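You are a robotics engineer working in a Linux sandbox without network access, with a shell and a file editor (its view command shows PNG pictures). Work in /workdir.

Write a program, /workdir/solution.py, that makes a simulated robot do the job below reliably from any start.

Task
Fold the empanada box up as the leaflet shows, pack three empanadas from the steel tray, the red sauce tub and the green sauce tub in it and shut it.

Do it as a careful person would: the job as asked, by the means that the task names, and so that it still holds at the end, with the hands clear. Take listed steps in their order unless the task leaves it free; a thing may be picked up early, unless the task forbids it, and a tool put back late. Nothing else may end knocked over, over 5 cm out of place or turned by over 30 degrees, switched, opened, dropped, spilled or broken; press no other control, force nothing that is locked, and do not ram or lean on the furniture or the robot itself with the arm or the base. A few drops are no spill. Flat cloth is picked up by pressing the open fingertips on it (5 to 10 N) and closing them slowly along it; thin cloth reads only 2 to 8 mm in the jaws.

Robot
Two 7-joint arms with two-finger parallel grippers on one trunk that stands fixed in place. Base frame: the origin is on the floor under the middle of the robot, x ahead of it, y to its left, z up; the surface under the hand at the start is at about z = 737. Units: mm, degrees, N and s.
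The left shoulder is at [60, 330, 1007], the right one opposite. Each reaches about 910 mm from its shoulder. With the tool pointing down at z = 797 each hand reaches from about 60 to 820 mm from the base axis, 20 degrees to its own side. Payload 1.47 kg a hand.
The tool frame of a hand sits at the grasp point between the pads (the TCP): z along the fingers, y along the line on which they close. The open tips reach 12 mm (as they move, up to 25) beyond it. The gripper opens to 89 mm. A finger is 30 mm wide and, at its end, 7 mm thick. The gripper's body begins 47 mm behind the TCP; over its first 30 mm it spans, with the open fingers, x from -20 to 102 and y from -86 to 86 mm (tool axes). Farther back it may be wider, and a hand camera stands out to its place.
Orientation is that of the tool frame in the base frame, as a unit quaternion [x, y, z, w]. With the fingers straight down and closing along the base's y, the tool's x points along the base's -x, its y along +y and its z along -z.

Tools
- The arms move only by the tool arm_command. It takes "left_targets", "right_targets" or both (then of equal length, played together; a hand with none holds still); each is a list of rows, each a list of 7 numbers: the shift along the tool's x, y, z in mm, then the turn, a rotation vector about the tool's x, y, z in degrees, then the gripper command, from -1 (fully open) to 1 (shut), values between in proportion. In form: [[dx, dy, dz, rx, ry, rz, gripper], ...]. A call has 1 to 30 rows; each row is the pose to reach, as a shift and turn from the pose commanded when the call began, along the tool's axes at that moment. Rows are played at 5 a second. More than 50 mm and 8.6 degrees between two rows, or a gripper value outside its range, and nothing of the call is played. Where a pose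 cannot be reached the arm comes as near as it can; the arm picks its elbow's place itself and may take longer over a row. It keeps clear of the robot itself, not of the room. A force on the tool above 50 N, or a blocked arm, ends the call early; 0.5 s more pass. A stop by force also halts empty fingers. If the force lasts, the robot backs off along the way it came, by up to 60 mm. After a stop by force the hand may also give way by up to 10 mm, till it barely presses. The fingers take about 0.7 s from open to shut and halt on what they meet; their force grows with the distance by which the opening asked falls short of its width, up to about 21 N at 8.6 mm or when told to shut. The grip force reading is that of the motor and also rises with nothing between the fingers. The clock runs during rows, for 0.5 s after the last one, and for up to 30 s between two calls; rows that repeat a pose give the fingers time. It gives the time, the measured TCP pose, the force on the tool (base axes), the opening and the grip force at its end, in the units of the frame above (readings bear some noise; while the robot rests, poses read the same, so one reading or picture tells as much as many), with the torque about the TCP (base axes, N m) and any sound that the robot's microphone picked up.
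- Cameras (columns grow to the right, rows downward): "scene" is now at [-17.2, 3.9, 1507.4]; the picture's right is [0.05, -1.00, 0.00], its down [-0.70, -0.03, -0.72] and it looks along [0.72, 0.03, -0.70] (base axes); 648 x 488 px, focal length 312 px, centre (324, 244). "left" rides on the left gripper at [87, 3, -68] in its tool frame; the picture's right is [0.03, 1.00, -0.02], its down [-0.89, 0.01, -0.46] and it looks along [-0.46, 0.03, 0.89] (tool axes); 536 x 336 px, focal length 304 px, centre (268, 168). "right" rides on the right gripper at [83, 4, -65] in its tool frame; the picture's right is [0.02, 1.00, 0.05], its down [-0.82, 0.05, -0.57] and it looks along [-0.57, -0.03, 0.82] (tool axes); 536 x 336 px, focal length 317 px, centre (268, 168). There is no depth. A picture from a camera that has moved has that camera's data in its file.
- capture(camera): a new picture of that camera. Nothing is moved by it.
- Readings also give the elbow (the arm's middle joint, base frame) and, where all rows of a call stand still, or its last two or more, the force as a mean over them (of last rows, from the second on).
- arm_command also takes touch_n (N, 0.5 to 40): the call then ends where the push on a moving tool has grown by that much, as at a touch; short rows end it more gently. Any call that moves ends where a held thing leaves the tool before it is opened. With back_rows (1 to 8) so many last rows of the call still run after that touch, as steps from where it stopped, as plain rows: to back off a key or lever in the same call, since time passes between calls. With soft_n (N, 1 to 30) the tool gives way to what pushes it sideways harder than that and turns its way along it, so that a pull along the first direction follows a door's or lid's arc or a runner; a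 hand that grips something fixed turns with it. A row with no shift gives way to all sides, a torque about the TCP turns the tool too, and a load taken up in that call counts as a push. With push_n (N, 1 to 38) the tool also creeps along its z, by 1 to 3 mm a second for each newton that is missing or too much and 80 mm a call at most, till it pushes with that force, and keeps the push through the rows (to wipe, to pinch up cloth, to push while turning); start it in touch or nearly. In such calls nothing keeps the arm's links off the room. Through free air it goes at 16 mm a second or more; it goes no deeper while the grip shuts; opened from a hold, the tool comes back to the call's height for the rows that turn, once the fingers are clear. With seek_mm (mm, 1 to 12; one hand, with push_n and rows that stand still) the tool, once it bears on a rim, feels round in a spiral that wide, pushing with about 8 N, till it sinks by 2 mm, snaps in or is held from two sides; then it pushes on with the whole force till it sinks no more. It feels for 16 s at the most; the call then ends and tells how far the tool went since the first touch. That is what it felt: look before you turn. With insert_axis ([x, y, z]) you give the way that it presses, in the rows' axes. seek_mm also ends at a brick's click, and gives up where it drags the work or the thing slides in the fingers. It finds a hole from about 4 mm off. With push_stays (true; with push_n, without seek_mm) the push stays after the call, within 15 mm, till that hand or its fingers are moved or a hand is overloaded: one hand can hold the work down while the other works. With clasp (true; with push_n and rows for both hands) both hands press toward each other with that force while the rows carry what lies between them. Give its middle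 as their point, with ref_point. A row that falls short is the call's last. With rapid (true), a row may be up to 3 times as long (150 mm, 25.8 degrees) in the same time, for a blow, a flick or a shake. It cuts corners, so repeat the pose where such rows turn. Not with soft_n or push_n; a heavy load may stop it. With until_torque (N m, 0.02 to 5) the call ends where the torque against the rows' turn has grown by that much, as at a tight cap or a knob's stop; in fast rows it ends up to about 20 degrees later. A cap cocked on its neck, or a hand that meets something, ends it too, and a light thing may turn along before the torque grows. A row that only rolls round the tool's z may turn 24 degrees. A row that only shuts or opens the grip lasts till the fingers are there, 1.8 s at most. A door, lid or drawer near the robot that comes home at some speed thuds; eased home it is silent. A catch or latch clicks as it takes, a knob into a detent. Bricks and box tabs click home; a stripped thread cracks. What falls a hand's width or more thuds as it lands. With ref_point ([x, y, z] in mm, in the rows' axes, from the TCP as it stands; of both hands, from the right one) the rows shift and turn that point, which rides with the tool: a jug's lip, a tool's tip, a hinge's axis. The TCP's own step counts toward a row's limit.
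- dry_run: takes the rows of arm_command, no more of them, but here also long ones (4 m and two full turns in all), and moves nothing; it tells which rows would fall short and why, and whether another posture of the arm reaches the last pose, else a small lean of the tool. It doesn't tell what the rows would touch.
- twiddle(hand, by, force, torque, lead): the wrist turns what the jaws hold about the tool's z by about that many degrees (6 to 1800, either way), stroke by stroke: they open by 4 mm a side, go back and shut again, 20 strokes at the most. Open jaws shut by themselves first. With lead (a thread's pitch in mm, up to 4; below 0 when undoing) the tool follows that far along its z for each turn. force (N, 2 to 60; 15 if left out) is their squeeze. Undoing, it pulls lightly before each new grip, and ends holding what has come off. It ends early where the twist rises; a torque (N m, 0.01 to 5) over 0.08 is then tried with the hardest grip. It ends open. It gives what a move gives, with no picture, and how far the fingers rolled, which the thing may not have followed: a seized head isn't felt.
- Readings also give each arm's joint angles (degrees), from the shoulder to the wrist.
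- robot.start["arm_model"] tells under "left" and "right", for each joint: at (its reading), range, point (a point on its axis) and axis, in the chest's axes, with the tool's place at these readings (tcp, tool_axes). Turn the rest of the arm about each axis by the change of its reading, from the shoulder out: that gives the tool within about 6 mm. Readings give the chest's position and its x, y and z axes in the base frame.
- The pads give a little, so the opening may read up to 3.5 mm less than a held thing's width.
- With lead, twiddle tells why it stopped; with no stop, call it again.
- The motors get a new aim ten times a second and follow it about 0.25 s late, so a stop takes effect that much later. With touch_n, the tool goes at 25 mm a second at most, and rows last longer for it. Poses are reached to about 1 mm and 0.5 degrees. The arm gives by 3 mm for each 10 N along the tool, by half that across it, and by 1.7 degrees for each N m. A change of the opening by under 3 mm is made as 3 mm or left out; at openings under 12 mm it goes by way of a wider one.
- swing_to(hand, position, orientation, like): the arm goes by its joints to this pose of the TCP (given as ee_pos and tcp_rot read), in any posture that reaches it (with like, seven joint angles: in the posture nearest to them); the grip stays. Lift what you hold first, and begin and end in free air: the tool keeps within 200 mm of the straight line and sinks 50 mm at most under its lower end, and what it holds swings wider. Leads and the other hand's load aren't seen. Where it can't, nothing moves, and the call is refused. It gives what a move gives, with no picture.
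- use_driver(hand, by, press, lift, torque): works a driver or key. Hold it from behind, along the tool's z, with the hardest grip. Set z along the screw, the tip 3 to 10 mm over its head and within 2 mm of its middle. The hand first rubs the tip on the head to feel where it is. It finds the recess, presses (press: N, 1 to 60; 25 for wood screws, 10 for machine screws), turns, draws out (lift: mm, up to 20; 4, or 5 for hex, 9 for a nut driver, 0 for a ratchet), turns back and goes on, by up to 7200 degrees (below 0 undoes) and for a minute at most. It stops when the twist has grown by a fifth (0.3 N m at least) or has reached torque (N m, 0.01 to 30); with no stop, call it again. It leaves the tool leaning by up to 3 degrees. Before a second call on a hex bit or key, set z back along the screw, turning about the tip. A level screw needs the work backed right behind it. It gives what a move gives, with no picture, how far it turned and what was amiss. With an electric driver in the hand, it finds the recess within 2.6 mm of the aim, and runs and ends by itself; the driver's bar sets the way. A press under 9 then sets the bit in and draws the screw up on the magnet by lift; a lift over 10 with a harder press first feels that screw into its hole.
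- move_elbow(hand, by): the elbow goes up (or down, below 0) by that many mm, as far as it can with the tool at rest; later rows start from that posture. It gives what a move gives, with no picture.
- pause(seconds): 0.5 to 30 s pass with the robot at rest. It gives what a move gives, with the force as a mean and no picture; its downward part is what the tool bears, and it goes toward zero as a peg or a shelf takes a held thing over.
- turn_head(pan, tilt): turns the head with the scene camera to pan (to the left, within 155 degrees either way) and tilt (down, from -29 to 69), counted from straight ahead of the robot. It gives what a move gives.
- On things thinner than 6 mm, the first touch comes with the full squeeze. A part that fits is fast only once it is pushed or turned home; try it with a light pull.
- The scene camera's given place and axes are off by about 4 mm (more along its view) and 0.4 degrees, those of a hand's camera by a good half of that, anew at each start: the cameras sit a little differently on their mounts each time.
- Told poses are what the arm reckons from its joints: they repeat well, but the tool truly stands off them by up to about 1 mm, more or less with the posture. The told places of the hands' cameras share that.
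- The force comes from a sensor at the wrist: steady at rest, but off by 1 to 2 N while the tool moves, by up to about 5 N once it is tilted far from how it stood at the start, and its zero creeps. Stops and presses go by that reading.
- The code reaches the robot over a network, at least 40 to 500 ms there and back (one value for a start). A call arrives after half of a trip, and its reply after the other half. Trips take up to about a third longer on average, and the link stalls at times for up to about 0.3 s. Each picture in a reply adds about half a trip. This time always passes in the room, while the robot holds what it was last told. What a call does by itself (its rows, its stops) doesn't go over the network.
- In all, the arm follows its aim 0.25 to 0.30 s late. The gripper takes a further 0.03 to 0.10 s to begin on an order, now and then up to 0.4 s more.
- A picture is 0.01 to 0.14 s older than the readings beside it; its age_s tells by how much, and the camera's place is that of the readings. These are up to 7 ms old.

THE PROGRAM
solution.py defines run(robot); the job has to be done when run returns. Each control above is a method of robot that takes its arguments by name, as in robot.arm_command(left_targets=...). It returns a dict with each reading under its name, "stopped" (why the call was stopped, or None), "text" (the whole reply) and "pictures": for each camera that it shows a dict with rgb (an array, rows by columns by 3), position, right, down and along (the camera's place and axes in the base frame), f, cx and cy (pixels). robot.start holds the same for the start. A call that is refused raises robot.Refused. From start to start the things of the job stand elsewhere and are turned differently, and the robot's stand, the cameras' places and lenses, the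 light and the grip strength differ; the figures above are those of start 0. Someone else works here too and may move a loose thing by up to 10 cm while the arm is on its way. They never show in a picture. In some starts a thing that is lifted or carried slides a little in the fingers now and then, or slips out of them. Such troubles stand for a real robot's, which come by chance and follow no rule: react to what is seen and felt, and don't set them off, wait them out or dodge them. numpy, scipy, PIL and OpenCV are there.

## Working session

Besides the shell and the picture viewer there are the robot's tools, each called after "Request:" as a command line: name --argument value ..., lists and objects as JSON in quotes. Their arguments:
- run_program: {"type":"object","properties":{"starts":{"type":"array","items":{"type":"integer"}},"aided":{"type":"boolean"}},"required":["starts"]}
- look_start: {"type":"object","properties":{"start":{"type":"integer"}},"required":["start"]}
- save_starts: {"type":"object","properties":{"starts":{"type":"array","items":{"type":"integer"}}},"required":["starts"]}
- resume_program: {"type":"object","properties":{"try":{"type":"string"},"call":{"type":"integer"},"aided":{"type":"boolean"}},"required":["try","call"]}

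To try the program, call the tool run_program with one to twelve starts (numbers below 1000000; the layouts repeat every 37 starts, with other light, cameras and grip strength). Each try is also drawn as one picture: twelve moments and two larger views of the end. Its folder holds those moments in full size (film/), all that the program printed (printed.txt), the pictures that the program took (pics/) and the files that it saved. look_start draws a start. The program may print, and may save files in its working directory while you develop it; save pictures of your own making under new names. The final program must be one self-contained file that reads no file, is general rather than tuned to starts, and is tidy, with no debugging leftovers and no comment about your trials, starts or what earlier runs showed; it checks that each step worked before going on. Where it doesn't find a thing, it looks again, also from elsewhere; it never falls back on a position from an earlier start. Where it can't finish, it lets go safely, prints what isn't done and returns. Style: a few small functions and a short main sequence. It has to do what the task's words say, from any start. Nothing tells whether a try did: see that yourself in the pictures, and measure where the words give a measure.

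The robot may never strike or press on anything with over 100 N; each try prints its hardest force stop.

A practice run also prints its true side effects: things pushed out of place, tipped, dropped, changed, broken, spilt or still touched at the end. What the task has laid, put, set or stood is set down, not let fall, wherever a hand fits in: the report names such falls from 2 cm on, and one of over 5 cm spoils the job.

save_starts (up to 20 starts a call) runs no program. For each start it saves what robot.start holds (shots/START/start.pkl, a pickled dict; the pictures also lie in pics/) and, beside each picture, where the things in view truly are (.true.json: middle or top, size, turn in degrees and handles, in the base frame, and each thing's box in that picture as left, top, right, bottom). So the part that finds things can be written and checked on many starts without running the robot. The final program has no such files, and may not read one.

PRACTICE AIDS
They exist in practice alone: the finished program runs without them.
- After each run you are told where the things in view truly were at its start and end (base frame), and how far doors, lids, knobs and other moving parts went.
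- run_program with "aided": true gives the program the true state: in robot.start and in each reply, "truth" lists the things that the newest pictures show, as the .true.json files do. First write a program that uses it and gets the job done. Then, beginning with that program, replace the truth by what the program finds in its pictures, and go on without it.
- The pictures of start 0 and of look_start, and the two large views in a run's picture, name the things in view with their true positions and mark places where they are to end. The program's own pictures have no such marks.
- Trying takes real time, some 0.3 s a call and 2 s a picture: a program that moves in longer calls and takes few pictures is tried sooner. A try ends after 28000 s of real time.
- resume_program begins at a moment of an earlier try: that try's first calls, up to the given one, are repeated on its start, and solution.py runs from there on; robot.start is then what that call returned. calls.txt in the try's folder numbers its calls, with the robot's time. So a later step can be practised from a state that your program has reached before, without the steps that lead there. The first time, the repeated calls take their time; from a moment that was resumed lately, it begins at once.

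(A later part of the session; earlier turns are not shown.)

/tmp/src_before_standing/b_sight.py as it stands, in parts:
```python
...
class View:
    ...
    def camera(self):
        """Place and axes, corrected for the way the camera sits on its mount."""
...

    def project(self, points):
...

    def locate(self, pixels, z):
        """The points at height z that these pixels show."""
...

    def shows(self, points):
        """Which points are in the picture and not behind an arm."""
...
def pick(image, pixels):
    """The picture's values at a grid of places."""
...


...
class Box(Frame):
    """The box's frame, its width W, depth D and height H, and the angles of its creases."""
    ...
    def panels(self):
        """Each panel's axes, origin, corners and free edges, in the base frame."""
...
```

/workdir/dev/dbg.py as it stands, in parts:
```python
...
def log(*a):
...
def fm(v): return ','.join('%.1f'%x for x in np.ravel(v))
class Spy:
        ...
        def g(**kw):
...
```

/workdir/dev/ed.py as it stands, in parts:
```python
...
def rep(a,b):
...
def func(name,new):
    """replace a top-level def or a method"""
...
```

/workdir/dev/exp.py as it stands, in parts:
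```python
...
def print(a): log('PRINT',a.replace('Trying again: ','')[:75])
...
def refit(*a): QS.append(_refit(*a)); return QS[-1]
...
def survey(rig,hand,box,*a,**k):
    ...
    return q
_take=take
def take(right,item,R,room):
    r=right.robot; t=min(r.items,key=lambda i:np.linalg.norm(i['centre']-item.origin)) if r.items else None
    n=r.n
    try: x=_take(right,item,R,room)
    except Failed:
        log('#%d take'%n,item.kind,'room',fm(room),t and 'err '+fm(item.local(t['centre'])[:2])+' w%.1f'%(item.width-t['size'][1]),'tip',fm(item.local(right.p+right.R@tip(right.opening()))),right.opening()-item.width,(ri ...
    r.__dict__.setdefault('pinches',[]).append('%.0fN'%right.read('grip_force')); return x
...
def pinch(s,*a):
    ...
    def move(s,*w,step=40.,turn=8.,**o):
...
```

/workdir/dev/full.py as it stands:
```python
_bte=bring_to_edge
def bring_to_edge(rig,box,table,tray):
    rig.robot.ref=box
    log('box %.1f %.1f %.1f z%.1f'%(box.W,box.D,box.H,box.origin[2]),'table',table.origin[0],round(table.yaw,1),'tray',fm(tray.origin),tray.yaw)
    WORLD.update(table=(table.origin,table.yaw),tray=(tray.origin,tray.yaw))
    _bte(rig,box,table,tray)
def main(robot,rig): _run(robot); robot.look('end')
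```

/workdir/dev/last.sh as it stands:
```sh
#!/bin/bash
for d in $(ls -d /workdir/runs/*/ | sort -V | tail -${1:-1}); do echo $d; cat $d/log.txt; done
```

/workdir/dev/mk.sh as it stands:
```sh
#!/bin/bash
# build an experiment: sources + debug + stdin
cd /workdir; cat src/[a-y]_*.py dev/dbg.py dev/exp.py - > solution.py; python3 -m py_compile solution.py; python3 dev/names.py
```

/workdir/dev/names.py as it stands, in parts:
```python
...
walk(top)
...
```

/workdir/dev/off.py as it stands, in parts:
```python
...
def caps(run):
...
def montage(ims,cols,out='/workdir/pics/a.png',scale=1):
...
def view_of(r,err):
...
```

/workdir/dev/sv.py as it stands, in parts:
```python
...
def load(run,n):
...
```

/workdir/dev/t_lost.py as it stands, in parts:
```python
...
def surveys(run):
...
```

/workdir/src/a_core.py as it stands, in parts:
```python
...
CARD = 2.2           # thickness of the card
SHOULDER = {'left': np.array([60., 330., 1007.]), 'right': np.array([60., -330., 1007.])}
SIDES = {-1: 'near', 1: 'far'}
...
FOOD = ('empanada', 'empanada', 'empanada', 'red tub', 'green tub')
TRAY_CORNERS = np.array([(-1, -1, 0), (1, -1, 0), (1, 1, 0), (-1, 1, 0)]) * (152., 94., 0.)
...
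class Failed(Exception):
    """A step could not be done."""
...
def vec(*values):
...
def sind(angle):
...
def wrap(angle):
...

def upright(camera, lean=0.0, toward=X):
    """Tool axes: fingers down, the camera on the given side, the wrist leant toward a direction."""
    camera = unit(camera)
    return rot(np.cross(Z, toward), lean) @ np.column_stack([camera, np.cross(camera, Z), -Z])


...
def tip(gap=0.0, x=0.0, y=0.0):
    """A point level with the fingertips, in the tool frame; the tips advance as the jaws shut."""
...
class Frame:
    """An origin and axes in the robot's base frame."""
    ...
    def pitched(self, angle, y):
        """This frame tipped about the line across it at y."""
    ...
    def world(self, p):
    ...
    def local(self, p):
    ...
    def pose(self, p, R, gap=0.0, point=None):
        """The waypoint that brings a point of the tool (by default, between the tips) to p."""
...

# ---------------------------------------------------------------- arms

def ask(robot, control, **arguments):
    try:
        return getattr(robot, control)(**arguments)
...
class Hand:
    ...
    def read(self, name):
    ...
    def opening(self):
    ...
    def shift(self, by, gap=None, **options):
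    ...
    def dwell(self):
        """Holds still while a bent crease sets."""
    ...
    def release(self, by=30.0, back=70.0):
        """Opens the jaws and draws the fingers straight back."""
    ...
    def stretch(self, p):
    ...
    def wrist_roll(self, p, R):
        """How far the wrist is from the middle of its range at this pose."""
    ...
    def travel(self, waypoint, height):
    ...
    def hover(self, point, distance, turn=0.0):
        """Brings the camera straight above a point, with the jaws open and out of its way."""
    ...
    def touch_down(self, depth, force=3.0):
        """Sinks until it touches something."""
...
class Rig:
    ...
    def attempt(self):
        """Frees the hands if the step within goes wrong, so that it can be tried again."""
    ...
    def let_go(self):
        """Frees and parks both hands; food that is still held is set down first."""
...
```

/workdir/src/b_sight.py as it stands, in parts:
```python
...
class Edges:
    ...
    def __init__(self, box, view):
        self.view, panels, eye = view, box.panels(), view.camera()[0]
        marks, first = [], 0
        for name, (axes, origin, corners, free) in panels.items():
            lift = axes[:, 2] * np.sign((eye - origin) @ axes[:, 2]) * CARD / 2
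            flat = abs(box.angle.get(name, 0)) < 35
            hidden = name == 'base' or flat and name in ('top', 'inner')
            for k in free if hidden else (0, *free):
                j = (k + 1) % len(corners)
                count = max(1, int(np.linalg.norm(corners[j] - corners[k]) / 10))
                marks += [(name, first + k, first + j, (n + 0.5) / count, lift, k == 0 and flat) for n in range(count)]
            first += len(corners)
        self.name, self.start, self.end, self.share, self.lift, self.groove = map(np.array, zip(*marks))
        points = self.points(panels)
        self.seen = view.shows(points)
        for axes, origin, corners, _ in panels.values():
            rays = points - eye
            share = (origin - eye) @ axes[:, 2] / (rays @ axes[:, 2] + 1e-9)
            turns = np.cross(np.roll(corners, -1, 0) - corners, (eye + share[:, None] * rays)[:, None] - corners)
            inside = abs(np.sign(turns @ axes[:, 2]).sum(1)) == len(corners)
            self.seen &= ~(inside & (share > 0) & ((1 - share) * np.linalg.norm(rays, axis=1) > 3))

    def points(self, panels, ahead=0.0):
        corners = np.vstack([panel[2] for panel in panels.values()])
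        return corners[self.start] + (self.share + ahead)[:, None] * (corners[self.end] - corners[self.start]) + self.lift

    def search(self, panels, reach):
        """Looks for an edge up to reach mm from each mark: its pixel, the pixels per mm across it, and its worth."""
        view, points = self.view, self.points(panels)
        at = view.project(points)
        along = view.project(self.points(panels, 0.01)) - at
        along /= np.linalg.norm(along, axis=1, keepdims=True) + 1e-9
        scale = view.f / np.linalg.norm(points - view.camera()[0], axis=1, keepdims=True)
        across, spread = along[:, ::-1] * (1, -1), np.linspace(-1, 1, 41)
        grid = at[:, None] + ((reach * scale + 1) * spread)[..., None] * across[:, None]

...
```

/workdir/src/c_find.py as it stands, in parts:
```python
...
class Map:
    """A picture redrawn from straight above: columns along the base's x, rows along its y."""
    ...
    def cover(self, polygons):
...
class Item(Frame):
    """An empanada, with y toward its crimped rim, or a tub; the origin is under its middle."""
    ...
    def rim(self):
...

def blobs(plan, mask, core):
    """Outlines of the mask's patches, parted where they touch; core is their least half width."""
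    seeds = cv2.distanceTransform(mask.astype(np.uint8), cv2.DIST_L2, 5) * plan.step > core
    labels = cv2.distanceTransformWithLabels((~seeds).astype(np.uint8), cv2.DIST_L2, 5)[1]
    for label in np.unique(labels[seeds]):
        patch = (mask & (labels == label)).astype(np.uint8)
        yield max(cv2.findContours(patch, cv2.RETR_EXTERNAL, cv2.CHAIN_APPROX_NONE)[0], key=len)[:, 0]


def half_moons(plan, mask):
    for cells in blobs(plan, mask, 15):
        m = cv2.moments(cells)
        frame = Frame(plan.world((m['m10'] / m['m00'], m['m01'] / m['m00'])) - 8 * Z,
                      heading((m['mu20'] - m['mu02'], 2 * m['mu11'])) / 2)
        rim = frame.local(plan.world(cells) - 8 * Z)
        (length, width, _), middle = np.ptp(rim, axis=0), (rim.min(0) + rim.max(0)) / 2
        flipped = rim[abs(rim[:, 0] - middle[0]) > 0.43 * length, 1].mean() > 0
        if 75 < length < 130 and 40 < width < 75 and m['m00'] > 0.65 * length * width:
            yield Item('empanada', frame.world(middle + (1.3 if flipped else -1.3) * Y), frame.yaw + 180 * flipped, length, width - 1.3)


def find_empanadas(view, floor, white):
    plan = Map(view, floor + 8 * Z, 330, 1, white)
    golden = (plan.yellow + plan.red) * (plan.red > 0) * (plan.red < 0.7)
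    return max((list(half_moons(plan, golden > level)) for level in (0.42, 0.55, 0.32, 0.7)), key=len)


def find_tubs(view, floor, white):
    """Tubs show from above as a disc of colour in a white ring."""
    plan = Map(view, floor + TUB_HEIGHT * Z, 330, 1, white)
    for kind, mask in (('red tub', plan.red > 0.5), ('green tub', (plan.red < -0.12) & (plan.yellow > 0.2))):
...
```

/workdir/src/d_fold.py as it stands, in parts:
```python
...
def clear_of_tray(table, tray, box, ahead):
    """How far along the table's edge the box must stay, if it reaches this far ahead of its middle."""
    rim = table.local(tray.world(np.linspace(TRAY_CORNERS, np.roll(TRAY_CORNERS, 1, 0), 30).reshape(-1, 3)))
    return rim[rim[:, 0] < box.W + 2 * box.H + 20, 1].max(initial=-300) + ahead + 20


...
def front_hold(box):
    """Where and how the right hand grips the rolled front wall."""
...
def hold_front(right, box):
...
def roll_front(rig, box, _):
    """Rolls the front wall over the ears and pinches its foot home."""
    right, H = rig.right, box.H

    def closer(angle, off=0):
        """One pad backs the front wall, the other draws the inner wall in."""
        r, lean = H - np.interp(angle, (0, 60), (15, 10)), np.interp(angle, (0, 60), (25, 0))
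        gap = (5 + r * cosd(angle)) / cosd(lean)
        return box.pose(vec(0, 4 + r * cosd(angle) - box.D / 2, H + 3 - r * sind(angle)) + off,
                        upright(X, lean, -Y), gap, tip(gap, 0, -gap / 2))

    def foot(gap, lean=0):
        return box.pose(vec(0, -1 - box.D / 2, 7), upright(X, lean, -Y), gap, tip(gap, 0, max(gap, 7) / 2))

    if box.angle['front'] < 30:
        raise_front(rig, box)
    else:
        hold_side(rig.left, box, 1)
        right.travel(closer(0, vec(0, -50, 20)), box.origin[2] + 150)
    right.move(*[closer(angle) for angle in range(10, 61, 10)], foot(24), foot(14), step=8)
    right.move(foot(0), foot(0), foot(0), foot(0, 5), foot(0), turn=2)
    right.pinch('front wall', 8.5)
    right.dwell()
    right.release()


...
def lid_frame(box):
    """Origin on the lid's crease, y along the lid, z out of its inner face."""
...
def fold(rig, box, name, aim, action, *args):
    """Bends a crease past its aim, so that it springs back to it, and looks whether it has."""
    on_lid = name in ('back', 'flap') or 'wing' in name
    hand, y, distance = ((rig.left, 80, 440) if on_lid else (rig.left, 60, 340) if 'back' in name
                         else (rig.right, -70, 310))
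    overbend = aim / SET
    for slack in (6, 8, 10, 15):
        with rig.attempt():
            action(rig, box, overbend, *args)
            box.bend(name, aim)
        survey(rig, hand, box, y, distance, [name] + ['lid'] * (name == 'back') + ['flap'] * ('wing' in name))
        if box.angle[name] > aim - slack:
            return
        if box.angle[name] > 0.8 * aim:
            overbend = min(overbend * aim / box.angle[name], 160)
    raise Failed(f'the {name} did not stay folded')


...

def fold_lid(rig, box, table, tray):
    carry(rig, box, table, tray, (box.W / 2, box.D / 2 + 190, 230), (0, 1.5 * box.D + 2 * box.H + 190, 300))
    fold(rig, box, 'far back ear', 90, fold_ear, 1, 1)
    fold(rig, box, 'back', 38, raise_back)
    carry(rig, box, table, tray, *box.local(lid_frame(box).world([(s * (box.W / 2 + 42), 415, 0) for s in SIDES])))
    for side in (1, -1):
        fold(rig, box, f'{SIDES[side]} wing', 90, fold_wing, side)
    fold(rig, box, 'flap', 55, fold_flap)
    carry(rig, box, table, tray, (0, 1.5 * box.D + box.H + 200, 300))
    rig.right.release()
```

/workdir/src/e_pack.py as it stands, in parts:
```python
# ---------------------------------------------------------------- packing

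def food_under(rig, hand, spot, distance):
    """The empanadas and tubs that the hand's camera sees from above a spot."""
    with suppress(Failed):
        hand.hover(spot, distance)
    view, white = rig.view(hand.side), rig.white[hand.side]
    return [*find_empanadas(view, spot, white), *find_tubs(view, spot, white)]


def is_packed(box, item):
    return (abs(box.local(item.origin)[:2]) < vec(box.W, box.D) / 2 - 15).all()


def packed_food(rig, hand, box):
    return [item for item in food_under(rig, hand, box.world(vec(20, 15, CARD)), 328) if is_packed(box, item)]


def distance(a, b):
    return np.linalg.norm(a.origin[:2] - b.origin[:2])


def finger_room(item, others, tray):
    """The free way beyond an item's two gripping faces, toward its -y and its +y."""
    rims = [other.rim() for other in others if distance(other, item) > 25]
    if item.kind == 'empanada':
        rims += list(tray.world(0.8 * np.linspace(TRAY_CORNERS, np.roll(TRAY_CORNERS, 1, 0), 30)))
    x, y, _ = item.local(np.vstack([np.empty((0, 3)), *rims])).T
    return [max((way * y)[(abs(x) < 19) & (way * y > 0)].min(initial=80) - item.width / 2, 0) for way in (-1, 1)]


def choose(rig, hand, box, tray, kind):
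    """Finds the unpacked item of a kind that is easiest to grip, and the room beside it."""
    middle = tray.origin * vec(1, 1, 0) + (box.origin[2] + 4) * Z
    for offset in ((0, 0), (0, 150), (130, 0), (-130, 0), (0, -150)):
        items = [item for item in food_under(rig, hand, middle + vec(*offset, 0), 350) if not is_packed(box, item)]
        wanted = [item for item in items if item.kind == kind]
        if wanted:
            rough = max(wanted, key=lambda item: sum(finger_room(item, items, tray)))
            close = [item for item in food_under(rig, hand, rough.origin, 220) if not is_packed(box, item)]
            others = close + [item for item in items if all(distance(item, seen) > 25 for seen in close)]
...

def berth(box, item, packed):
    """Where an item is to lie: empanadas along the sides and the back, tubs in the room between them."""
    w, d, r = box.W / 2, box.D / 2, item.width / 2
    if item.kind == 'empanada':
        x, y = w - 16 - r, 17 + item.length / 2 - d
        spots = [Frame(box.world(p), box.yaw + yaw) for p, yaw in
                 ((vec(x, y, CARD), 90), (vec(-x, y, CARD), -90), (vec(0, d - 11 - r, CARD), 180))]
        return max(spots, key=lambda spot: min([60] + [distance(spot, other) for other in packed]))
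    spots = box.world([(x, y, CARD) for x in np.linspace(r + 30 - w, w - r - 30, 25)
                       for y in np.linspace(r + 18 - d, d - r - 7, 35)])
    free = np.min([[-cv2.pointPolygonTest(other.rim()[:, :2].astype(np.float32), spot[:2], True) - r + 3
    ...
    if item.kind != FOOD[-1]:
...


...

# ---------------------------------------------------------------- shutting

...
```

View /workdir/pics/a.png

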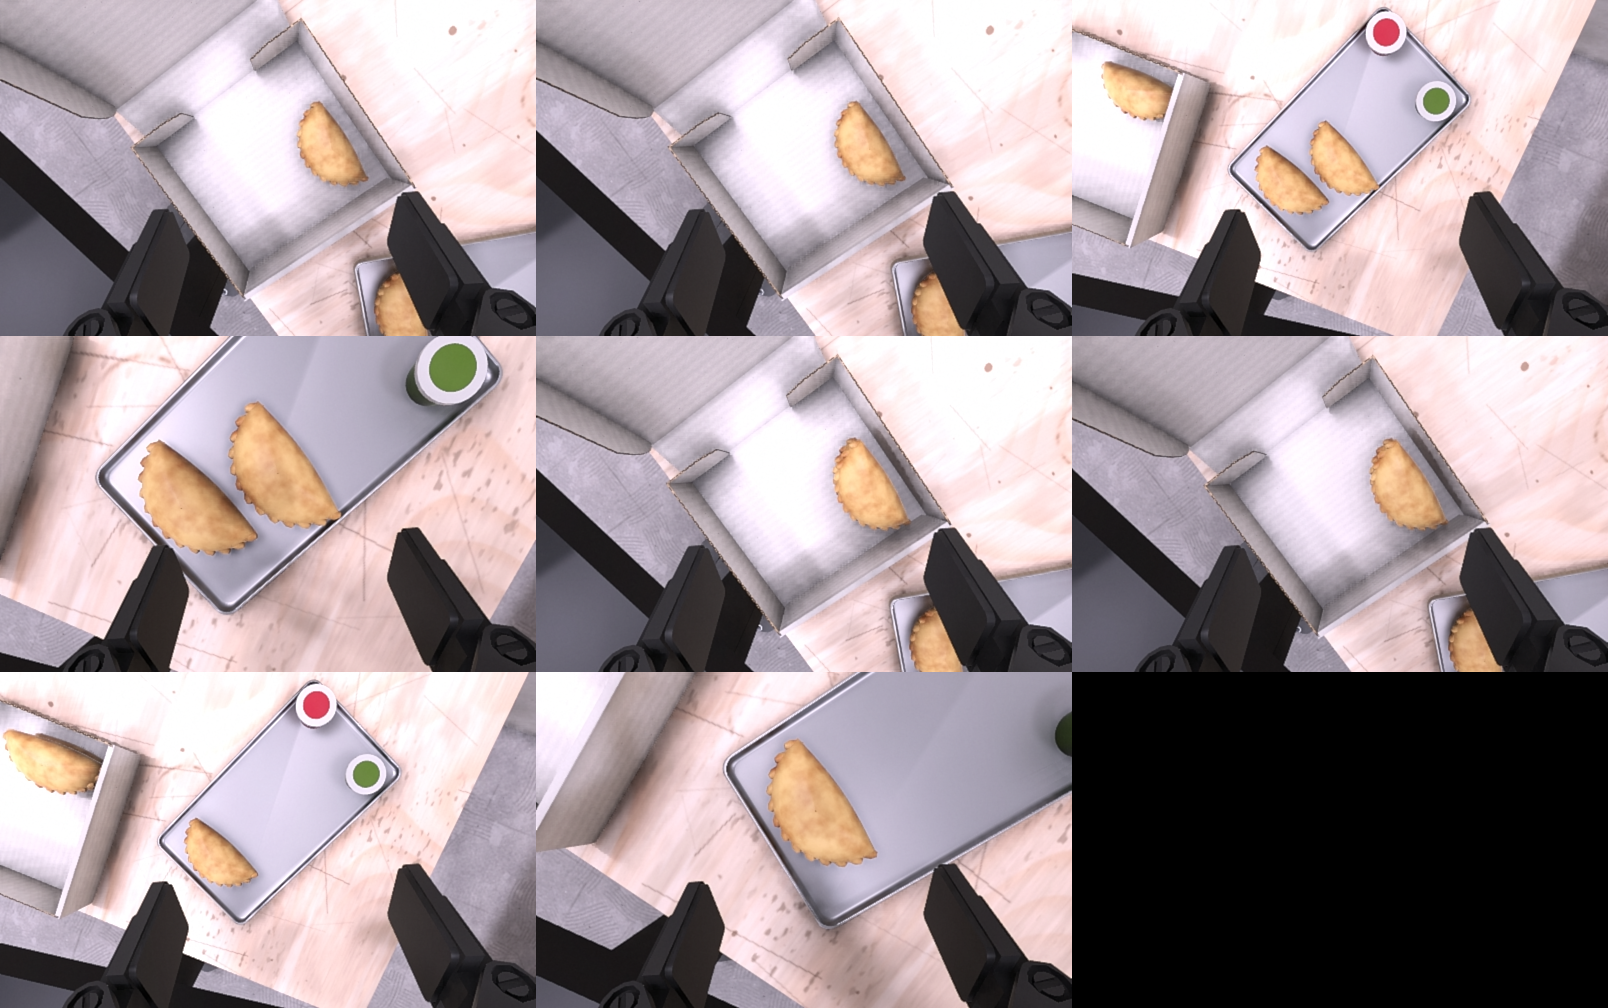

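```bash
cd /workdir && cat > dev/t_food.py <<'E'
exec(open('/workdir/dev/sv.py').read().split("if __name__=='__main__':\n    ims")[0])
def samples(runs):
    for run in runs:
        S=surveys(run); C=caps(run)
        first=min([s['n0'] for s in S if s['args'][:2]==(15,330)],default=1e9)
        for n,_,r in C:
            k=list(r['pictures'])[0]
            if n>first and k!='scene' and r.get('truth'):
                s=[x for x in S if x['n0']<=n][-1]
                if s['args'][:2]!=(15,330): continue
                box=Box((0,0,0),0); box.__dict__.update(s['after'])
                yield run,n,view_of(r,s['error']),box,s['white'][k],r['truth']
def score(runs,kind='empanada'):
    bad=[]; E=[]; N=0
    for run,n,v,box,white,T in samples(runs):
        floor=v.locate(v.centre,box.origin[2]+3)
        found=find_empanadas(v,floor,white) if kind=='empanada' else list(find_tubs(v,floor,white))
        T=[t for t in T if kind in t['name'] and 'box' not in t['name']]
        for t in T:
            c=vec(*t['centre']); it=Item('tub',c-8*Z,t['yaw'],*t['size'][:2]); l=box.local(c); eye=box.local(v.camera()[0])
            inside=is_packed(box,it)
            if not v.shows(it.rim()).all() or l[2]>30 or inside!=(abs(eye[1])<box.D/2): continue
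            N+=1; m=[f for f in found if distance(f,it)<12]
            if not m: bad.append((run,n,v,floor,white))
            else: E.append([*m[0].local(c)[:2],m[0].length-t['size'][0],m[0].width-t['size'][1],wrap(m[0].yaw-t['yaw'])*(kind=='empanada')])
        for f in found:
            if all(np.linalg.norm(f.origin[:2]-t['centre'][:2])>40 for t in T): print('FALSE',run,n,f.length,f.width)
    E=np.array(E); print(kind,N,'missed',[(b[0][-2:],b[1]) for b in bad]); print('mean',E.mean(0),'sd',E.std(0),'max',abs(E).max(0))
    return bad
RUNS=['069_start8']+['070_start%d'%k for k in(1,3,4,6,7)]
E
python3 - <<'E'
exec(open('/workdir/dev/t_food.py').read())
bad=score(RUNS); score(RUNS,'tub'); ims=[]
for run,n,v,floor,white in [bad[i] for i in np.linspace(0,len(bad)-1,3).astype(int)]:
    plan=Map(v,floor+8*Z,200,1,white)
    ims+=[pick(v.rgb,v.project(plan.points)),np.clip((plan.yellow+plan.red)*200,0,255),np.clip(plan.red*400+128,0,255),np.clip(plan.yellow*250,0,255)]
montage(ims,4)
E
```

```text
empanada 279 missed [('t1', 346)]
mean [0.8 0.1 4.4 0.3 0.3] sd [1.9 1.1 3.  2.  0.5] max [ 7.4  4.4 16.3  5.7  2.1]
tub 191 missed []
mean [ 0.  -0.1 -1.4 -1.4  0. ] sd [0.7 0.8 0.9 0.9 0. ] max [1.8 2.5 3.9 3.9 0. ]
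```

View /workdir/pics/a.png

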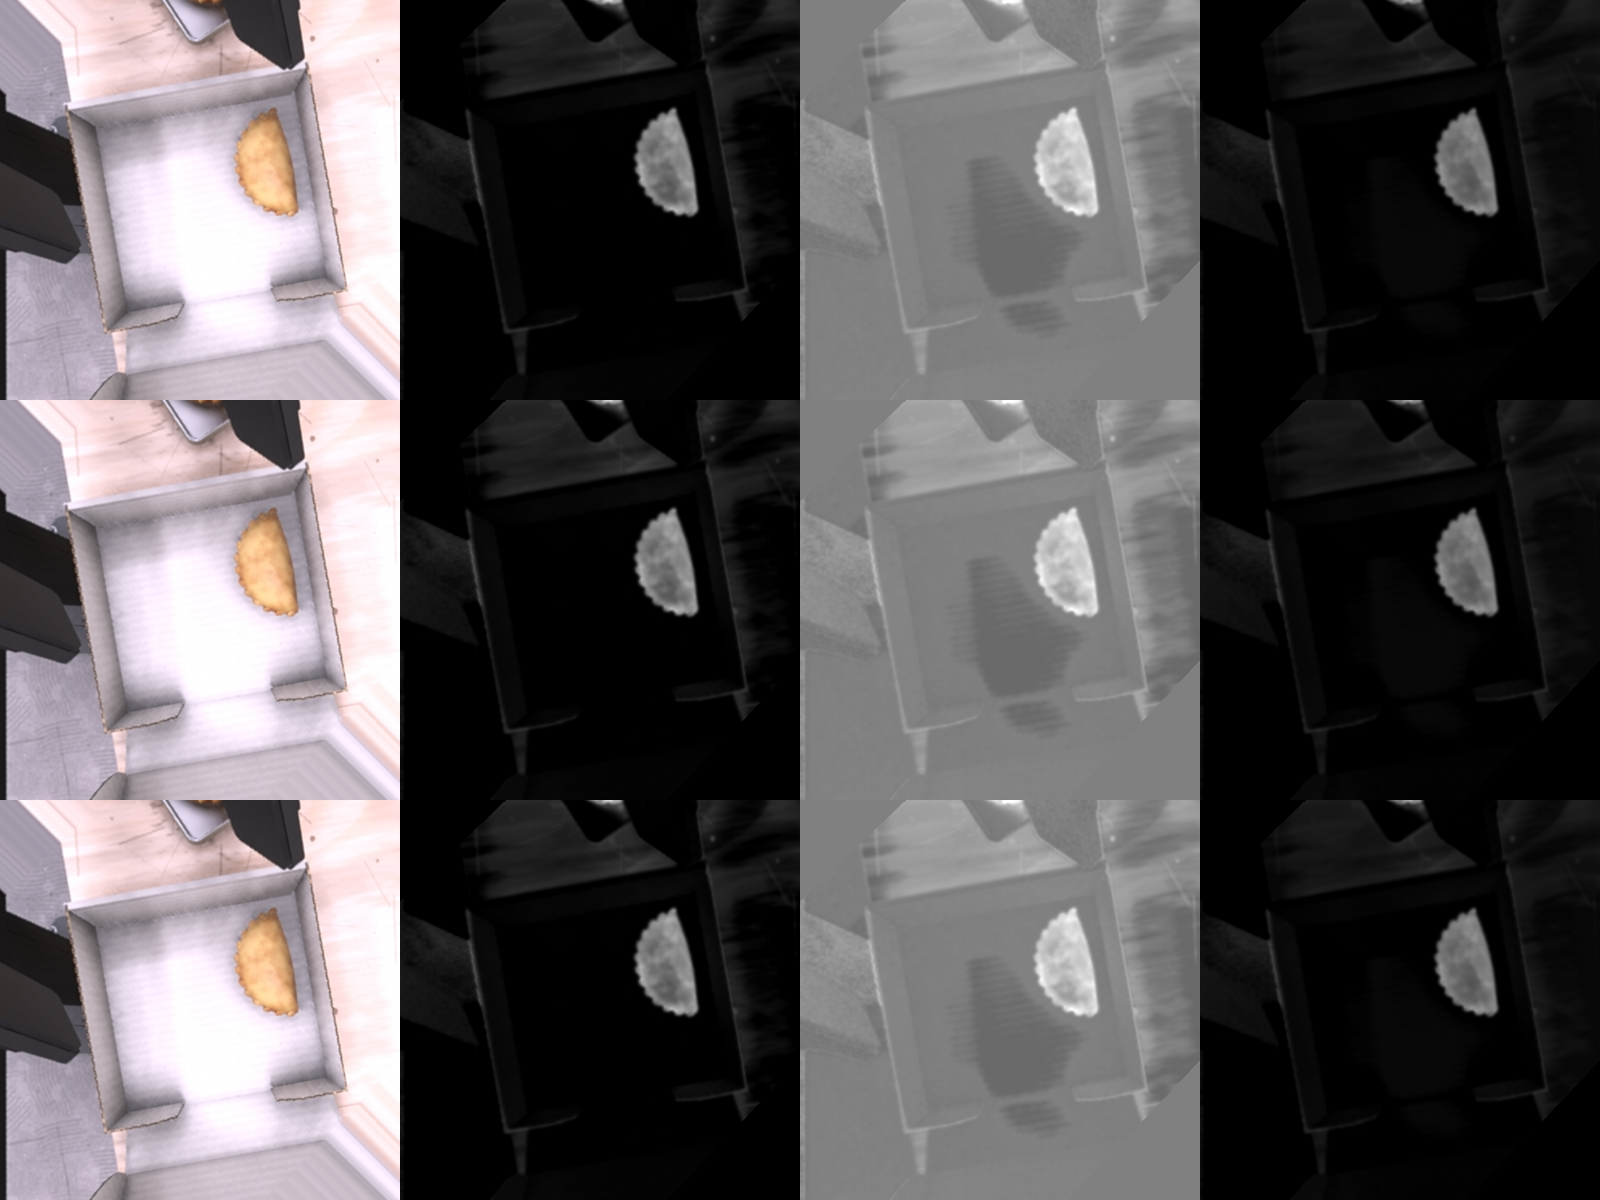

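```bash
cd /workdir && cp -r src /tmp/src_070 && python3 - <<'E'
exec(open('dev/ed.py').read())
# --- food finding
func('find_empanadas','''
def find_empanadas(view, floor, white):
    """Golden half moons; how golden they look depends on the light."""
    plan, found = Map(view, floor + 8 * Z, 330, 1, white), []
    golden = (plan.yellow + plan.red) * (plan.red > 0) * (plan.red < 0.7)
    for level in (0.42, 0.55, 0.32, 0.7, 0.22):
        found += [item for item in half_moons(plan, golden > level) if not is_among(item, found)]
    return found
''')
rep('''def distance(a, b):
    return np.linalg.norm(a.origin[:2] - b.origin[:2])


''','')
rep('''def blobs(plan, mask, core):''','''def is_among(item, others):
    return any(distance(item, other) < 25 for other in others)


def blobs(plan, mask, core):''')
rep('''

# ---------------------------------------------------------------- arms
''','''

def distance(a, b):
    return np.linalg.norm(a.origin[:2] - b.origin[:2])


# ---------------------------------------------------------------- arms
''')
rep('''            yield Item('empanada', frame.world(middle + (1.3 if flipped else -1.3) * Y), frame.yaw + 180 * flipped, length, width - 1.3)
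''','''            origin = frame.world(middle + (1.3 if flipped else -1.3) * Y)
            yield Item('empanada', origin, frame.yaw + 180 * flipped, length, width - 1.3)
''')
# --- edges that fall on their crease
rep('''                marks += [(name, first + k, first + j, (n + 0.5) / count, lift, k == 0 and flat) for n in range(count)]
''','''                marks += [(first, first + k, first + j, (n + 0.5) / count, lift, k == 0 and flat) for n in range(count)]
''')
rep('''        self.name, self.start, self.end, self.share, self.lift, self.groove = map(np.array, zip(*marks))
        points = self.points(panels)
        self.seen = view.shows(points)
''','''        self.crease, self.start, self.end, self.share, self.lift, self.groove = map(np.array, zip(*marks))
        points = self.points(panels)
        self.seen = view.shows(points) & self.distinct(panels)
''')
func('points','''
    def points(self, panels, ahead=0.0):
        start, end = np.vstack([panel[2] for panel in panels.values()])[[self.start, self.end]]
        return start + (self.share + ahead)[:, None] * (end - start) + self.lift

    def distinct(self, panels):
        """Leaves out the cut edges of a panel seen edge-on, which cannot be told from its crease."""
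        corners = np.vstack([panel[2] for panel in panels.values()])
        start, end = self.view.project(corners[[self.crease, self.crease + 1]])
        at, line = self.view.project(self.points(panels)) - start, end - start
        share = np.clip((at * line).sum(1) / ((line ** 2).sum(1) + 1e-9), 0, 1)
        return (self.start == self.crease) | (np.linalg.norm(at - share[:, None] * line, axis=1) > 6)
''')
rep("((rig.left, 80, 440) if on_lid else","((rig.left, 170, 460) if on_lid else")
# --- front pinch
rep('''    right.move(foot(0), foot(0), foot(0), foot(0, 5), foot(0), turn=2)
    right.pinch('front wall', 8.5)
    right.dwell()
    right.release()
''','''    for lean in (5, 7, 9, 9):
        right.move(foot(0), foot(0), foot(0), foot(0, lean), foot(0), turn=2)
        right.dwell()
        if right.opening() < 7.5:
            break
    right.pinch('front wall', 8.5)
    right.release()
''')
# --- carry
func('carry','''
def carry(rig, box, table, tray, overhang, *wrists):
    """Carries the box as near to the right arm as lets the left wrist reach these points of the box frame."""
    def merit(frame):
        left = np.linalg.norm(frame.world([(0, box.D / 2 + 130, 290), *wrists]) - SHOULDER['left'], axis=1)
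        right = np.linalg.norm(frame.world((0, -box.D / 2 - 240, 200)) - SHOULDER['right'])
        spare = min(*(left - 290), *(655 - left), right - 280, 700 - rig.right.stretch(frame.world(-box.D / 2 * Y)), 25)
        return spare - (rig.right.stretch(frame.origin) + abs(frame.yaw - table.yaw)) / 10

    nearest = max(clear_of_tray(table, tray, box, box.D / 2 + 25), table.local(vec(450, 70, 0))[1])
    goal = max((Frame(table.world(vec(x + (box.W + box.D * abs(sind(turn))) / 2, nearest + y, 0)), table.yaw + turn)
                for x in range(-overhang, 75, 20) for y in range(0, 300, 15) for turn in range(-12, 19, 6)), key=merit)
    for _ in range(4):
        if distance(box, goal) < 8 and abs(box.yaw - goal.yaw) < 3:
            return
        with rig.attempt():
            hold_front(rig.right, box)
            rig.right.move(*[frame.pitched(angle, -box.D / 2).pose(*front_hold(box))
                             for frame, angle in ((box, 8), (goal, 8), (goal, 0))], step=8, turn=2)
            box.origin, box.yaw = goal.origin.copy(), goal.yaw
        survey(rig, rig.left, box, 80, 440)
    raise Failed('the box could not be moved within reach')
''')
func('fold_lid','''
def fold_lid(rig, box, table, tray):
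    carry(rig, box, table, tray, 0, (box.W / 2, box.D / 2 + 190, 230), (0, 1.5 * box.D + 2 * box.H + 190, 300))
    fold(rig, box, 'far back ear', 90, fold_ear, 1, 1)
    fold(rig, box, 'back', 38, raise_back)
    carry(rig, box, table, tray, 20, *box.local(lid_frame(box).world([(s * (box.W / 2 + 42), 470, 0) for s in SIDES])))
    for side in (1, -1):
        fold(rig, box, f'{SIDES[side]} wing', 90, fold_wing, side)
    fold(rig, box, 'flap', 55, fold_flap)
    carry(rig, box, table, tray, -20, (0, 1.5 * box.D + box.H + 200, 300))
    rig.let_go()
''')
# --- packing
s=open('src/e_pack.py').read()
tail=s[s.index('# ---------------------------------------------------------------- shutting'):]
berth=s[s.index('def berth'):s.index('def take')]
head='''# ---------------------------------------------------------------- packing

def food_under(rig, hand, spot, height):
    """The empanadas and tubs that the hand's camera sees from above a spot."""
    with suppress(Failed):
        hand.hover(spot, height)
    view, white = rig.view(hand.side), rig.white[hand.side]
    return [*find_empanadas(view, spot, white), *find_tubs(view, spot, white)]


def is_inside(box, item):
    return (abs(box.local(item.origin)[:2]) < vec(box.W, box.D) / 2 - 15).all()


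def food_in_box(rig, hand, box):
    return [item for item in food_under(rig, hand, box.world(vec(20, 15, CARD)), 328) if is_inside(box, item)]


def finger_room(item, others, box, tray):
    """The free way beyond an item's two gripping faces, toward its -y and its +y."""
    rims = [other.rim() for other in others if not is_among(other, [item])] + [border(box.panels()['base'][2])]
    if item.kind == 'empanada':
        rims.append(border(tray.world(0.8 * TRAY_CORNERS)))
    x, y, _ = item.local(np.vstack(rims)).T
    return [max((way * y)[(abs(x) < 19) & (way * y > 0)].min(initial=80) - item.width / 2, 0) for way in (-1, 1)]


def choose(rig, hand, box, tray, kind):
    """The item of a kind outside the box that is easiest to grip, and its neighbours."""
    middle = tray.origin * vec(1, 1, 0) + (box.origin[2] + 4) * Z
    for offset in ((0, 0), (0, 150), (130, 0), (-130, 0), (0, -150)):
        items = [item for item in food_under(rig, hand, middle + vec(*offset, 0), 350) if not is_inside(box, item)]
        wanted = [item for item in items if item.kind == kind]
        if wanted:
            return max(wanted, key=lambda item: sum(finger_room(item, items, box, tray))), items
    raise Failed(f'no {kind} was found')


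def look_closely(rig, hand, rough, others):
    """The item and its neighbours as they lie now."""
    close = food_under(rig, hand, rough.origin, 220)
    for item in close:
        if item.kind == rough.kind and is_among(item, [rough]):
            return item, close + [other for other in others if not is_among(other, close)]
    raise Failed(f'the {rough.kind} is no longer where it was seen')


'''+berth+'''def best_grip(hand, item, others, goal, box, tray):
    """The tool's axes in the item's frame and the fingers' room; a tub's frame is turned to suit."""
    ways = []
    for item.yaw in [item.yaw] if item.kind == 'empanada' else range(0, 360, 15):
        room = finger_room(item, others, box, tray)
        for R in (upright(X), upright(-X)):
            roll = max(abs(hand.wrist_roll(*frame.pose(0, R)[:2])) for frame in (item, goal))
            ways.append((min(*room, 25) - roll / 20, item.yaw, R, room))
    _, item.yaw, R, room = max(ways, key=lambda way: way[0])
    return R, room


def surround(hand, item, R, room):
    """Lowers the open jaws round an item; an empanada is first eased away from its neighbour."""
    tight = 1 if room[1] < room[0] else -1

    def jaws(near, far, z):
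        """Pads this far beyond the item's tight and roomy faces, tips this high."""
        return item.pose(vec(0, tight * (near - far) / 2, z), R, item.width + near + far)

    way, draw = [jaws(6, 6, 40), jaws(6, 6, 15)], 0
    if item.kind == 'empanada':
        draw = max(min(18 - min(room), max(room) - 19), 0)
        first = np.clip((min(room) - 7) / 2, 0, 4)
        second = max(min(first, min(room) - 8), -draw / 2)
        easing = [(-3 - draw, 13), (second, 13), (second, 8), (-1 - draw, 7)] if min(room) < 18 else []
        way = [jaws(near, draw + 4, z) for near, z in ((first, 40), (first, 16), *easing, (3.5 - draw, 7))]
    hand.travel(way[0], item.origin[2] + 100)
    if hand.move(*way[1:], step=2.5, touch_n=3):
        raise Failed(f'a finger did not get down beside the {item.kind}')
    if item.kind == 'empanada':
        hand.touch_down(12, 2.5)
        hand.shift(2 * Z)
    item.origin = item.world(-tight * draw * Y)


def squeeze(hand, item):
    """Closes the jaws a little more each time, until they hold the item gently."""
    for gap in item.width - (4 if item.kind == 'empanada' else 6) - np.arange(0, 9, 1.4):
        hand.shift(0, gap + 4.5)
        hand.move((hand.p, hand.R, gap), (hand.p, hand.R, gap))
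        if hand.read('grip_force') > 2.5 and hand.opening() > gap + 1:
            hand.holds = item.kind
            return
    raise Failed(f'the {item.kind} was not between the fingers')


def set_down(hand, box, waypoint):
    """Carries the item over the walls and lowers it; lets go only if it got all the way down."""
    p, R, gap = waypoint
    above = p + (box.H + 8) * Z
    hand.travel((above, R, gap), above[2])
    for _ in range(2):
        hand.touch_down(hand.p[2] - p[2] + 8, 2)
        if hand.p[2] < p[2] + 14:
            hand.release(6, 60)
            return True
        hand.shift(6 * Z)
    return False


def bring_over(hand, item, others, goal, box, tray):
    """Lays an item in its berth; an empanada rim first, so that the knuckles lean away from the wall."""
    R, room = best_grip(hand, item, others, goal, box, tray)
    surround(hand, item, R, room)
    squeeze(hand, item)
    grip = item.local(hand.p), R, hand.gap, 0 * Z
    hand.shift(35 * Z, step=9)
    if not set_down(hand, box, goal.pitched(-15 * (item.kind == 'empanada'), item.width / 2).pose(*grip)):
        set_down(hand, box, item.pose(*grip))
        raise Failed(f'the {item.kind} did not get down into the box')


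def pack(rig, box, tray):
    """Brings over what the box still lacks; what has slipped into it is picked up and laid properly."""
    hand = rig.left if rig.right.stretch(box.origin) > max(700, rig.left.stretch(tray.origin) + 70) else rig.right
    filled = []
    for _ in range(3 * len(FOOD) + 1):
        survey(rig, hand, box, 15, 330)
        inside = food_in_box(rig, hand, box)
        packed = [item for item in inside if is_among(item, [Frame(box.world(p), 0) for p in filled])]
        stray = [item for item in inside if item not in packed]
        lacking = [kind for kind in FOOD if [item.kind for item in packed].count(kind) < FOOD.count(kind)]
        if not lacking:
            return
        with rig.attempt():
            rough, others = (stray[0], inside) if stray else choose(rig, hand, box, tray, lacking[0])
            item, others = look_closely(rig, hand, rough, others)
            goal = berth(box, item, packed)
            bring_over(hand, item, others, goal, box, tray)
            filled.append(box.local(goal.origin))
    raise Failed(f'the box still lacks: {", ".join(sorted(set(lacking)))}')


'''
open('src/e_pack.py','w').write(head+tail.replace('packed_food','food_in_box'))
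rep("    rim = table.local(tray.world(np.linspace(TRAY_CORNERS, np.roll(TRAY_CORNERS, 1, 0), 30).reshape(-1, 3)))\n","    rim = table.local(border(tray.world(TRAY_CORNERS)))\n")
rep('''def upright(camera''','''def border(corners):
    """Closely spaced points along a polygon's sides."""
    return np.linspace(corners, np.roll(corners, 1, 0), 30).reshape(-1, 3)


def upright(camera''')
s=open('dev/exp.py').read()
a=s.index('_take=take'); b=s.index('_pinch=')
s=s[:a]+'''_surround=surround
def surround(right,item,R,room):
    r=right.robot; t=min(r.items,key=lambda i:np.linalg.norm(i['centre']-item.origin)) if r.items else None
    n=r.n
    try: _surround(right,item,R,room)
    except Failed:
        log('#%d take'%n,item.kind,'room',fm(room),'tip',fm(item.local(right.p+right.R@tip(right.opening()))),(right.reply['stopped'] or '')[11:18],fm(right.read('wrist_force'))); raise
_squeeze=squeeze
def squeeze(right,item): _squeeze(right,item); right.robot.__dict__.setdefault('pinches',[]).append('%.0fN'%right.read('grip_force'))
_sd=set_down
def set_down(h,box,w):
    x=_sd(h,box,w); h.robot.pinches.append('(%.0f)'%((h.p+60*h.R[:,2]*x)[2]-w[0][2])); return x
'''+s[b:]
open('dev/exp.py','w').write(s)
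E
python3 - <<'E'
exec(open('/workdir/dev/t_food.py').read())
score(RUNS)
for run,ns in (('070_start1',(261,277,300)),('070_start7',(218,234,258)),('070_start4',(255,271)),('069_start8',(240,256,277))):
    for n in ns:
        s,V,b0,b1=load(run,n); q=refit(b1,V,['flap']); print(run,n,'%.2f'%q,round(b1.angle['flap']),s['truth']['lid flap']['now'])
E
dev/mk.sh < dev/full.py
```

```text
Traceback (most recent call last):
  File "<stdin>", line 2, in <module>
  File "<string>", line 21, in score
NameError: name 'is_packed' is not defined
```

```bash
cd /workdir && sed -i 's/is_packed/is_inside/' dev/t_food.py && python3 - <<'E'
exec(open('/workdir/dev/t_food.py').read())
score(RUNS)
for run,ns in (('070_start1',(261,277,300)),('070_start7',(218,234,258)),('070_start4',(255,271)),('069_start8',(240,256,277))):
    for n in ns:
        s,V,b0,b1=load(run,n); q=refit(b1,V,['flap']); print(run,n,'%.2f'%q,round(b1.angle['flap']),s['truth']['lid flap']['now'])
E
```

```text
FALSE 069_start8 334 109.0242524575189 51.20046060330229
FALSE 070_start4 297 119.98142013245396 43.93663454892024
FALSE 070_start4 327 121.94153119148645 41.20795705955982
FALSE 070_start4 352 120.49117053100733 41.451040910133656
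FALSE 070_start4 451 120.33869873270541 42.457514613757716
FALSE 070_start4 499 118.84477777323501 41.71382463630604
FALSE 070_start6 319 114.8427846655388 59.83138488840348
FALSE 070_start6 341 121.65991550295797 60.47047354915183
empanada 279 missed []
mean [0.8 0.1 4.4 0.3 0.3] sd [1.9 1.1 3.  2.  0.5] max [ 7.5  4.4 15.5  5.3  2.1]
070_start1 261 0.91 -39 -30.9
070_start1 277 0.91 -34 -31.4
070_start1 300 0.91 -40 -31.4
070_start7 218 0.93 -39 -31.1
070_start7 234 0.93 -39 -31.5
070_start7 258 0.92 -40 -31.5
070_start4 255 0.88 55 55.8
070_start4 271 0.88 67 67.2
069_start8 240 0.91 -33 -30.6
069_start8 256 0.90 -34 -31.2
069_start8 277 0.85 39 57.1
```

```bash
cd /workdir && python3 - <<'E'
exec(open('/workdir/dev/t_food.py').read())
ims=[]; G={}
for run,n,v,box,white,T in samples(RUNS):
    if run=='070_start1' and n>430: continue
    floor=v.locate(v.centre,box.origin[2]+3); plan=Map(v,floor+8*Z,330,1,white); g=plan.yellow+plan.red
    for f in find_empanadas(v,floor,white):
        false=all(np.linalg.norm(f.origin[:2]-t['centre'][:2])>40 for t in T if t['name']=='empanada')
        m=plan.cover([f.rim()])>0; val=np.median(g[m]); wood=np.percentile(g[plan.valid],80)
        if false:
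            print(run,n,'%.2f %.2f'%(val,wood),v.shows(f.rim()).mean()); im=v.rgb.astype('u1').copy(); cv2.polylines(im,[v.project(f.rim()).astype('i4')],1,(255,0,255)); ims.append(im)
        else: G.setdefault(run,[]).append((val,wood,val-wood))
for k,x in G.items(): print(k,(np.min(x,0)*10),(np.max(x,0)*10))
montage([ims[i] for i in(0,1,6)],3)
E
```

```text
069_start8 334 0.30 0.31 0.3888888888888889
070_start4 297 0.27 0.25 1.0
070_start4 327 0.27 0.25 1.0
070_start4 352 0.27 0.25 1.0
070_start4 451 0.27 0.25 1.0
070_start4 499 0.27 0.25 1.0
070_start6 319 0.25 0.20 0.8055555555555556
070_start6 341 0.24 0.20 0.6111111111111112
069_start8 [8.8 2.5 5.6] [9.6 3.6 7. ]
070_start1 [5.5 0.5 3.7] [6.9 2.5 6.1]
070_start3 [7.3 2.7 3.6] [9.3 4.3 6.3]
070_start4 [8.3 2.  5.8] [9.6 3.  7.4]
070_start6 [8.2 2.  5.7] [8.8 2.7 6.7]
070_start7 [6.5 1.7 4.2] [7.5 2.7 5.7]
```

View /workdir/pics/a.png

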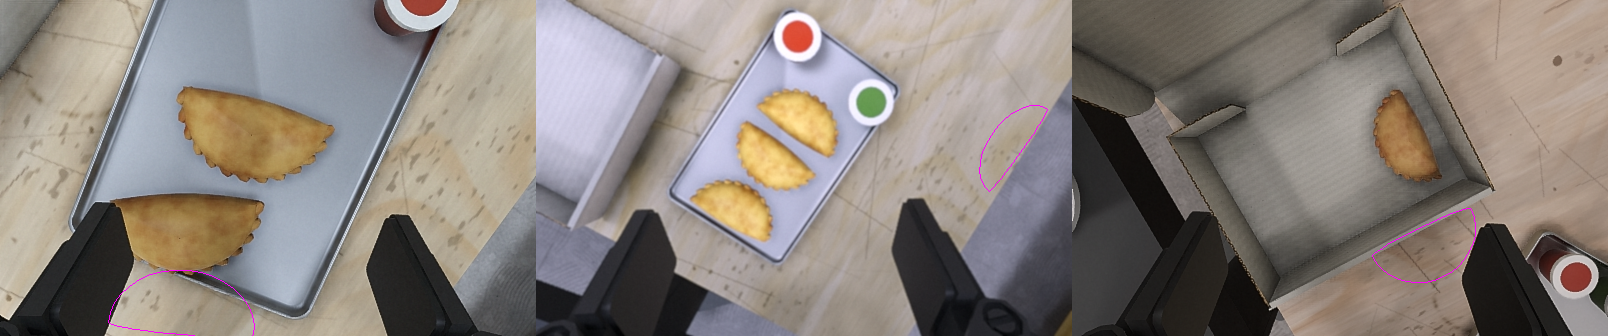

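```bash
cd /workdir && python3 - <<'E'
exec(open('dev/ed.py').read())
func('find_empanadas','''
def find_empanadas(view, floor, white):
    """Half moons that are more golden than the wood; how golden depends on the light."""
    plan, found = Map(view, floor + 8 * Z, 330, 1, white), []
    golden = (plan.yellow + plan.red) * (plan.red > 0) * (plan.red < 0.7)
    wood = np.percentile(golden[plan.valid], 75)
    for level in (0.42, 0.55, 0.32, 0.7, 0.22):
        found += [item for item in half_moons(plan, golden > level)
                  if not is_among(item, found) and np.median(golden[plan.cover([item.rim()]) > 0]) > wood + 0.18]
    return found
''')
E
python3 - <<'E'
exec(open('/workdir/dev/t_food.py').read())
score(RUNS)
E
dev/mk.sh < dev/full.py
cat > dev/brief.sh <<'E'
#!/bin/bash
/workdir/dev/last.sh $1 | grep -v 'survey q0.[89].*)$' | grep -v '^box ' | sed -e 's/ err([^)]*)//' -e 's/.*runs\///' -e 's/ \(fw\|iw\|lbe\|ls\|rs\|rbe\|wt\|rfe\|lfe\)=\(8[5-9]\|9[0-6]\)//g' -e 's/; the commanded.*//' | grep -v 'fe=9[0-9]/8[0-9]$' | cut -c1-${2:-170}
E
chmod +x dev/brief.sh
```

```text
empanada 279 missed []
mean [0.8 0.1 4.4 0.3 0.3] sd [1.9 1.1 3.  2.  0.5] max [ 7.5  4.4 15.5  5.3  2.1]
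```

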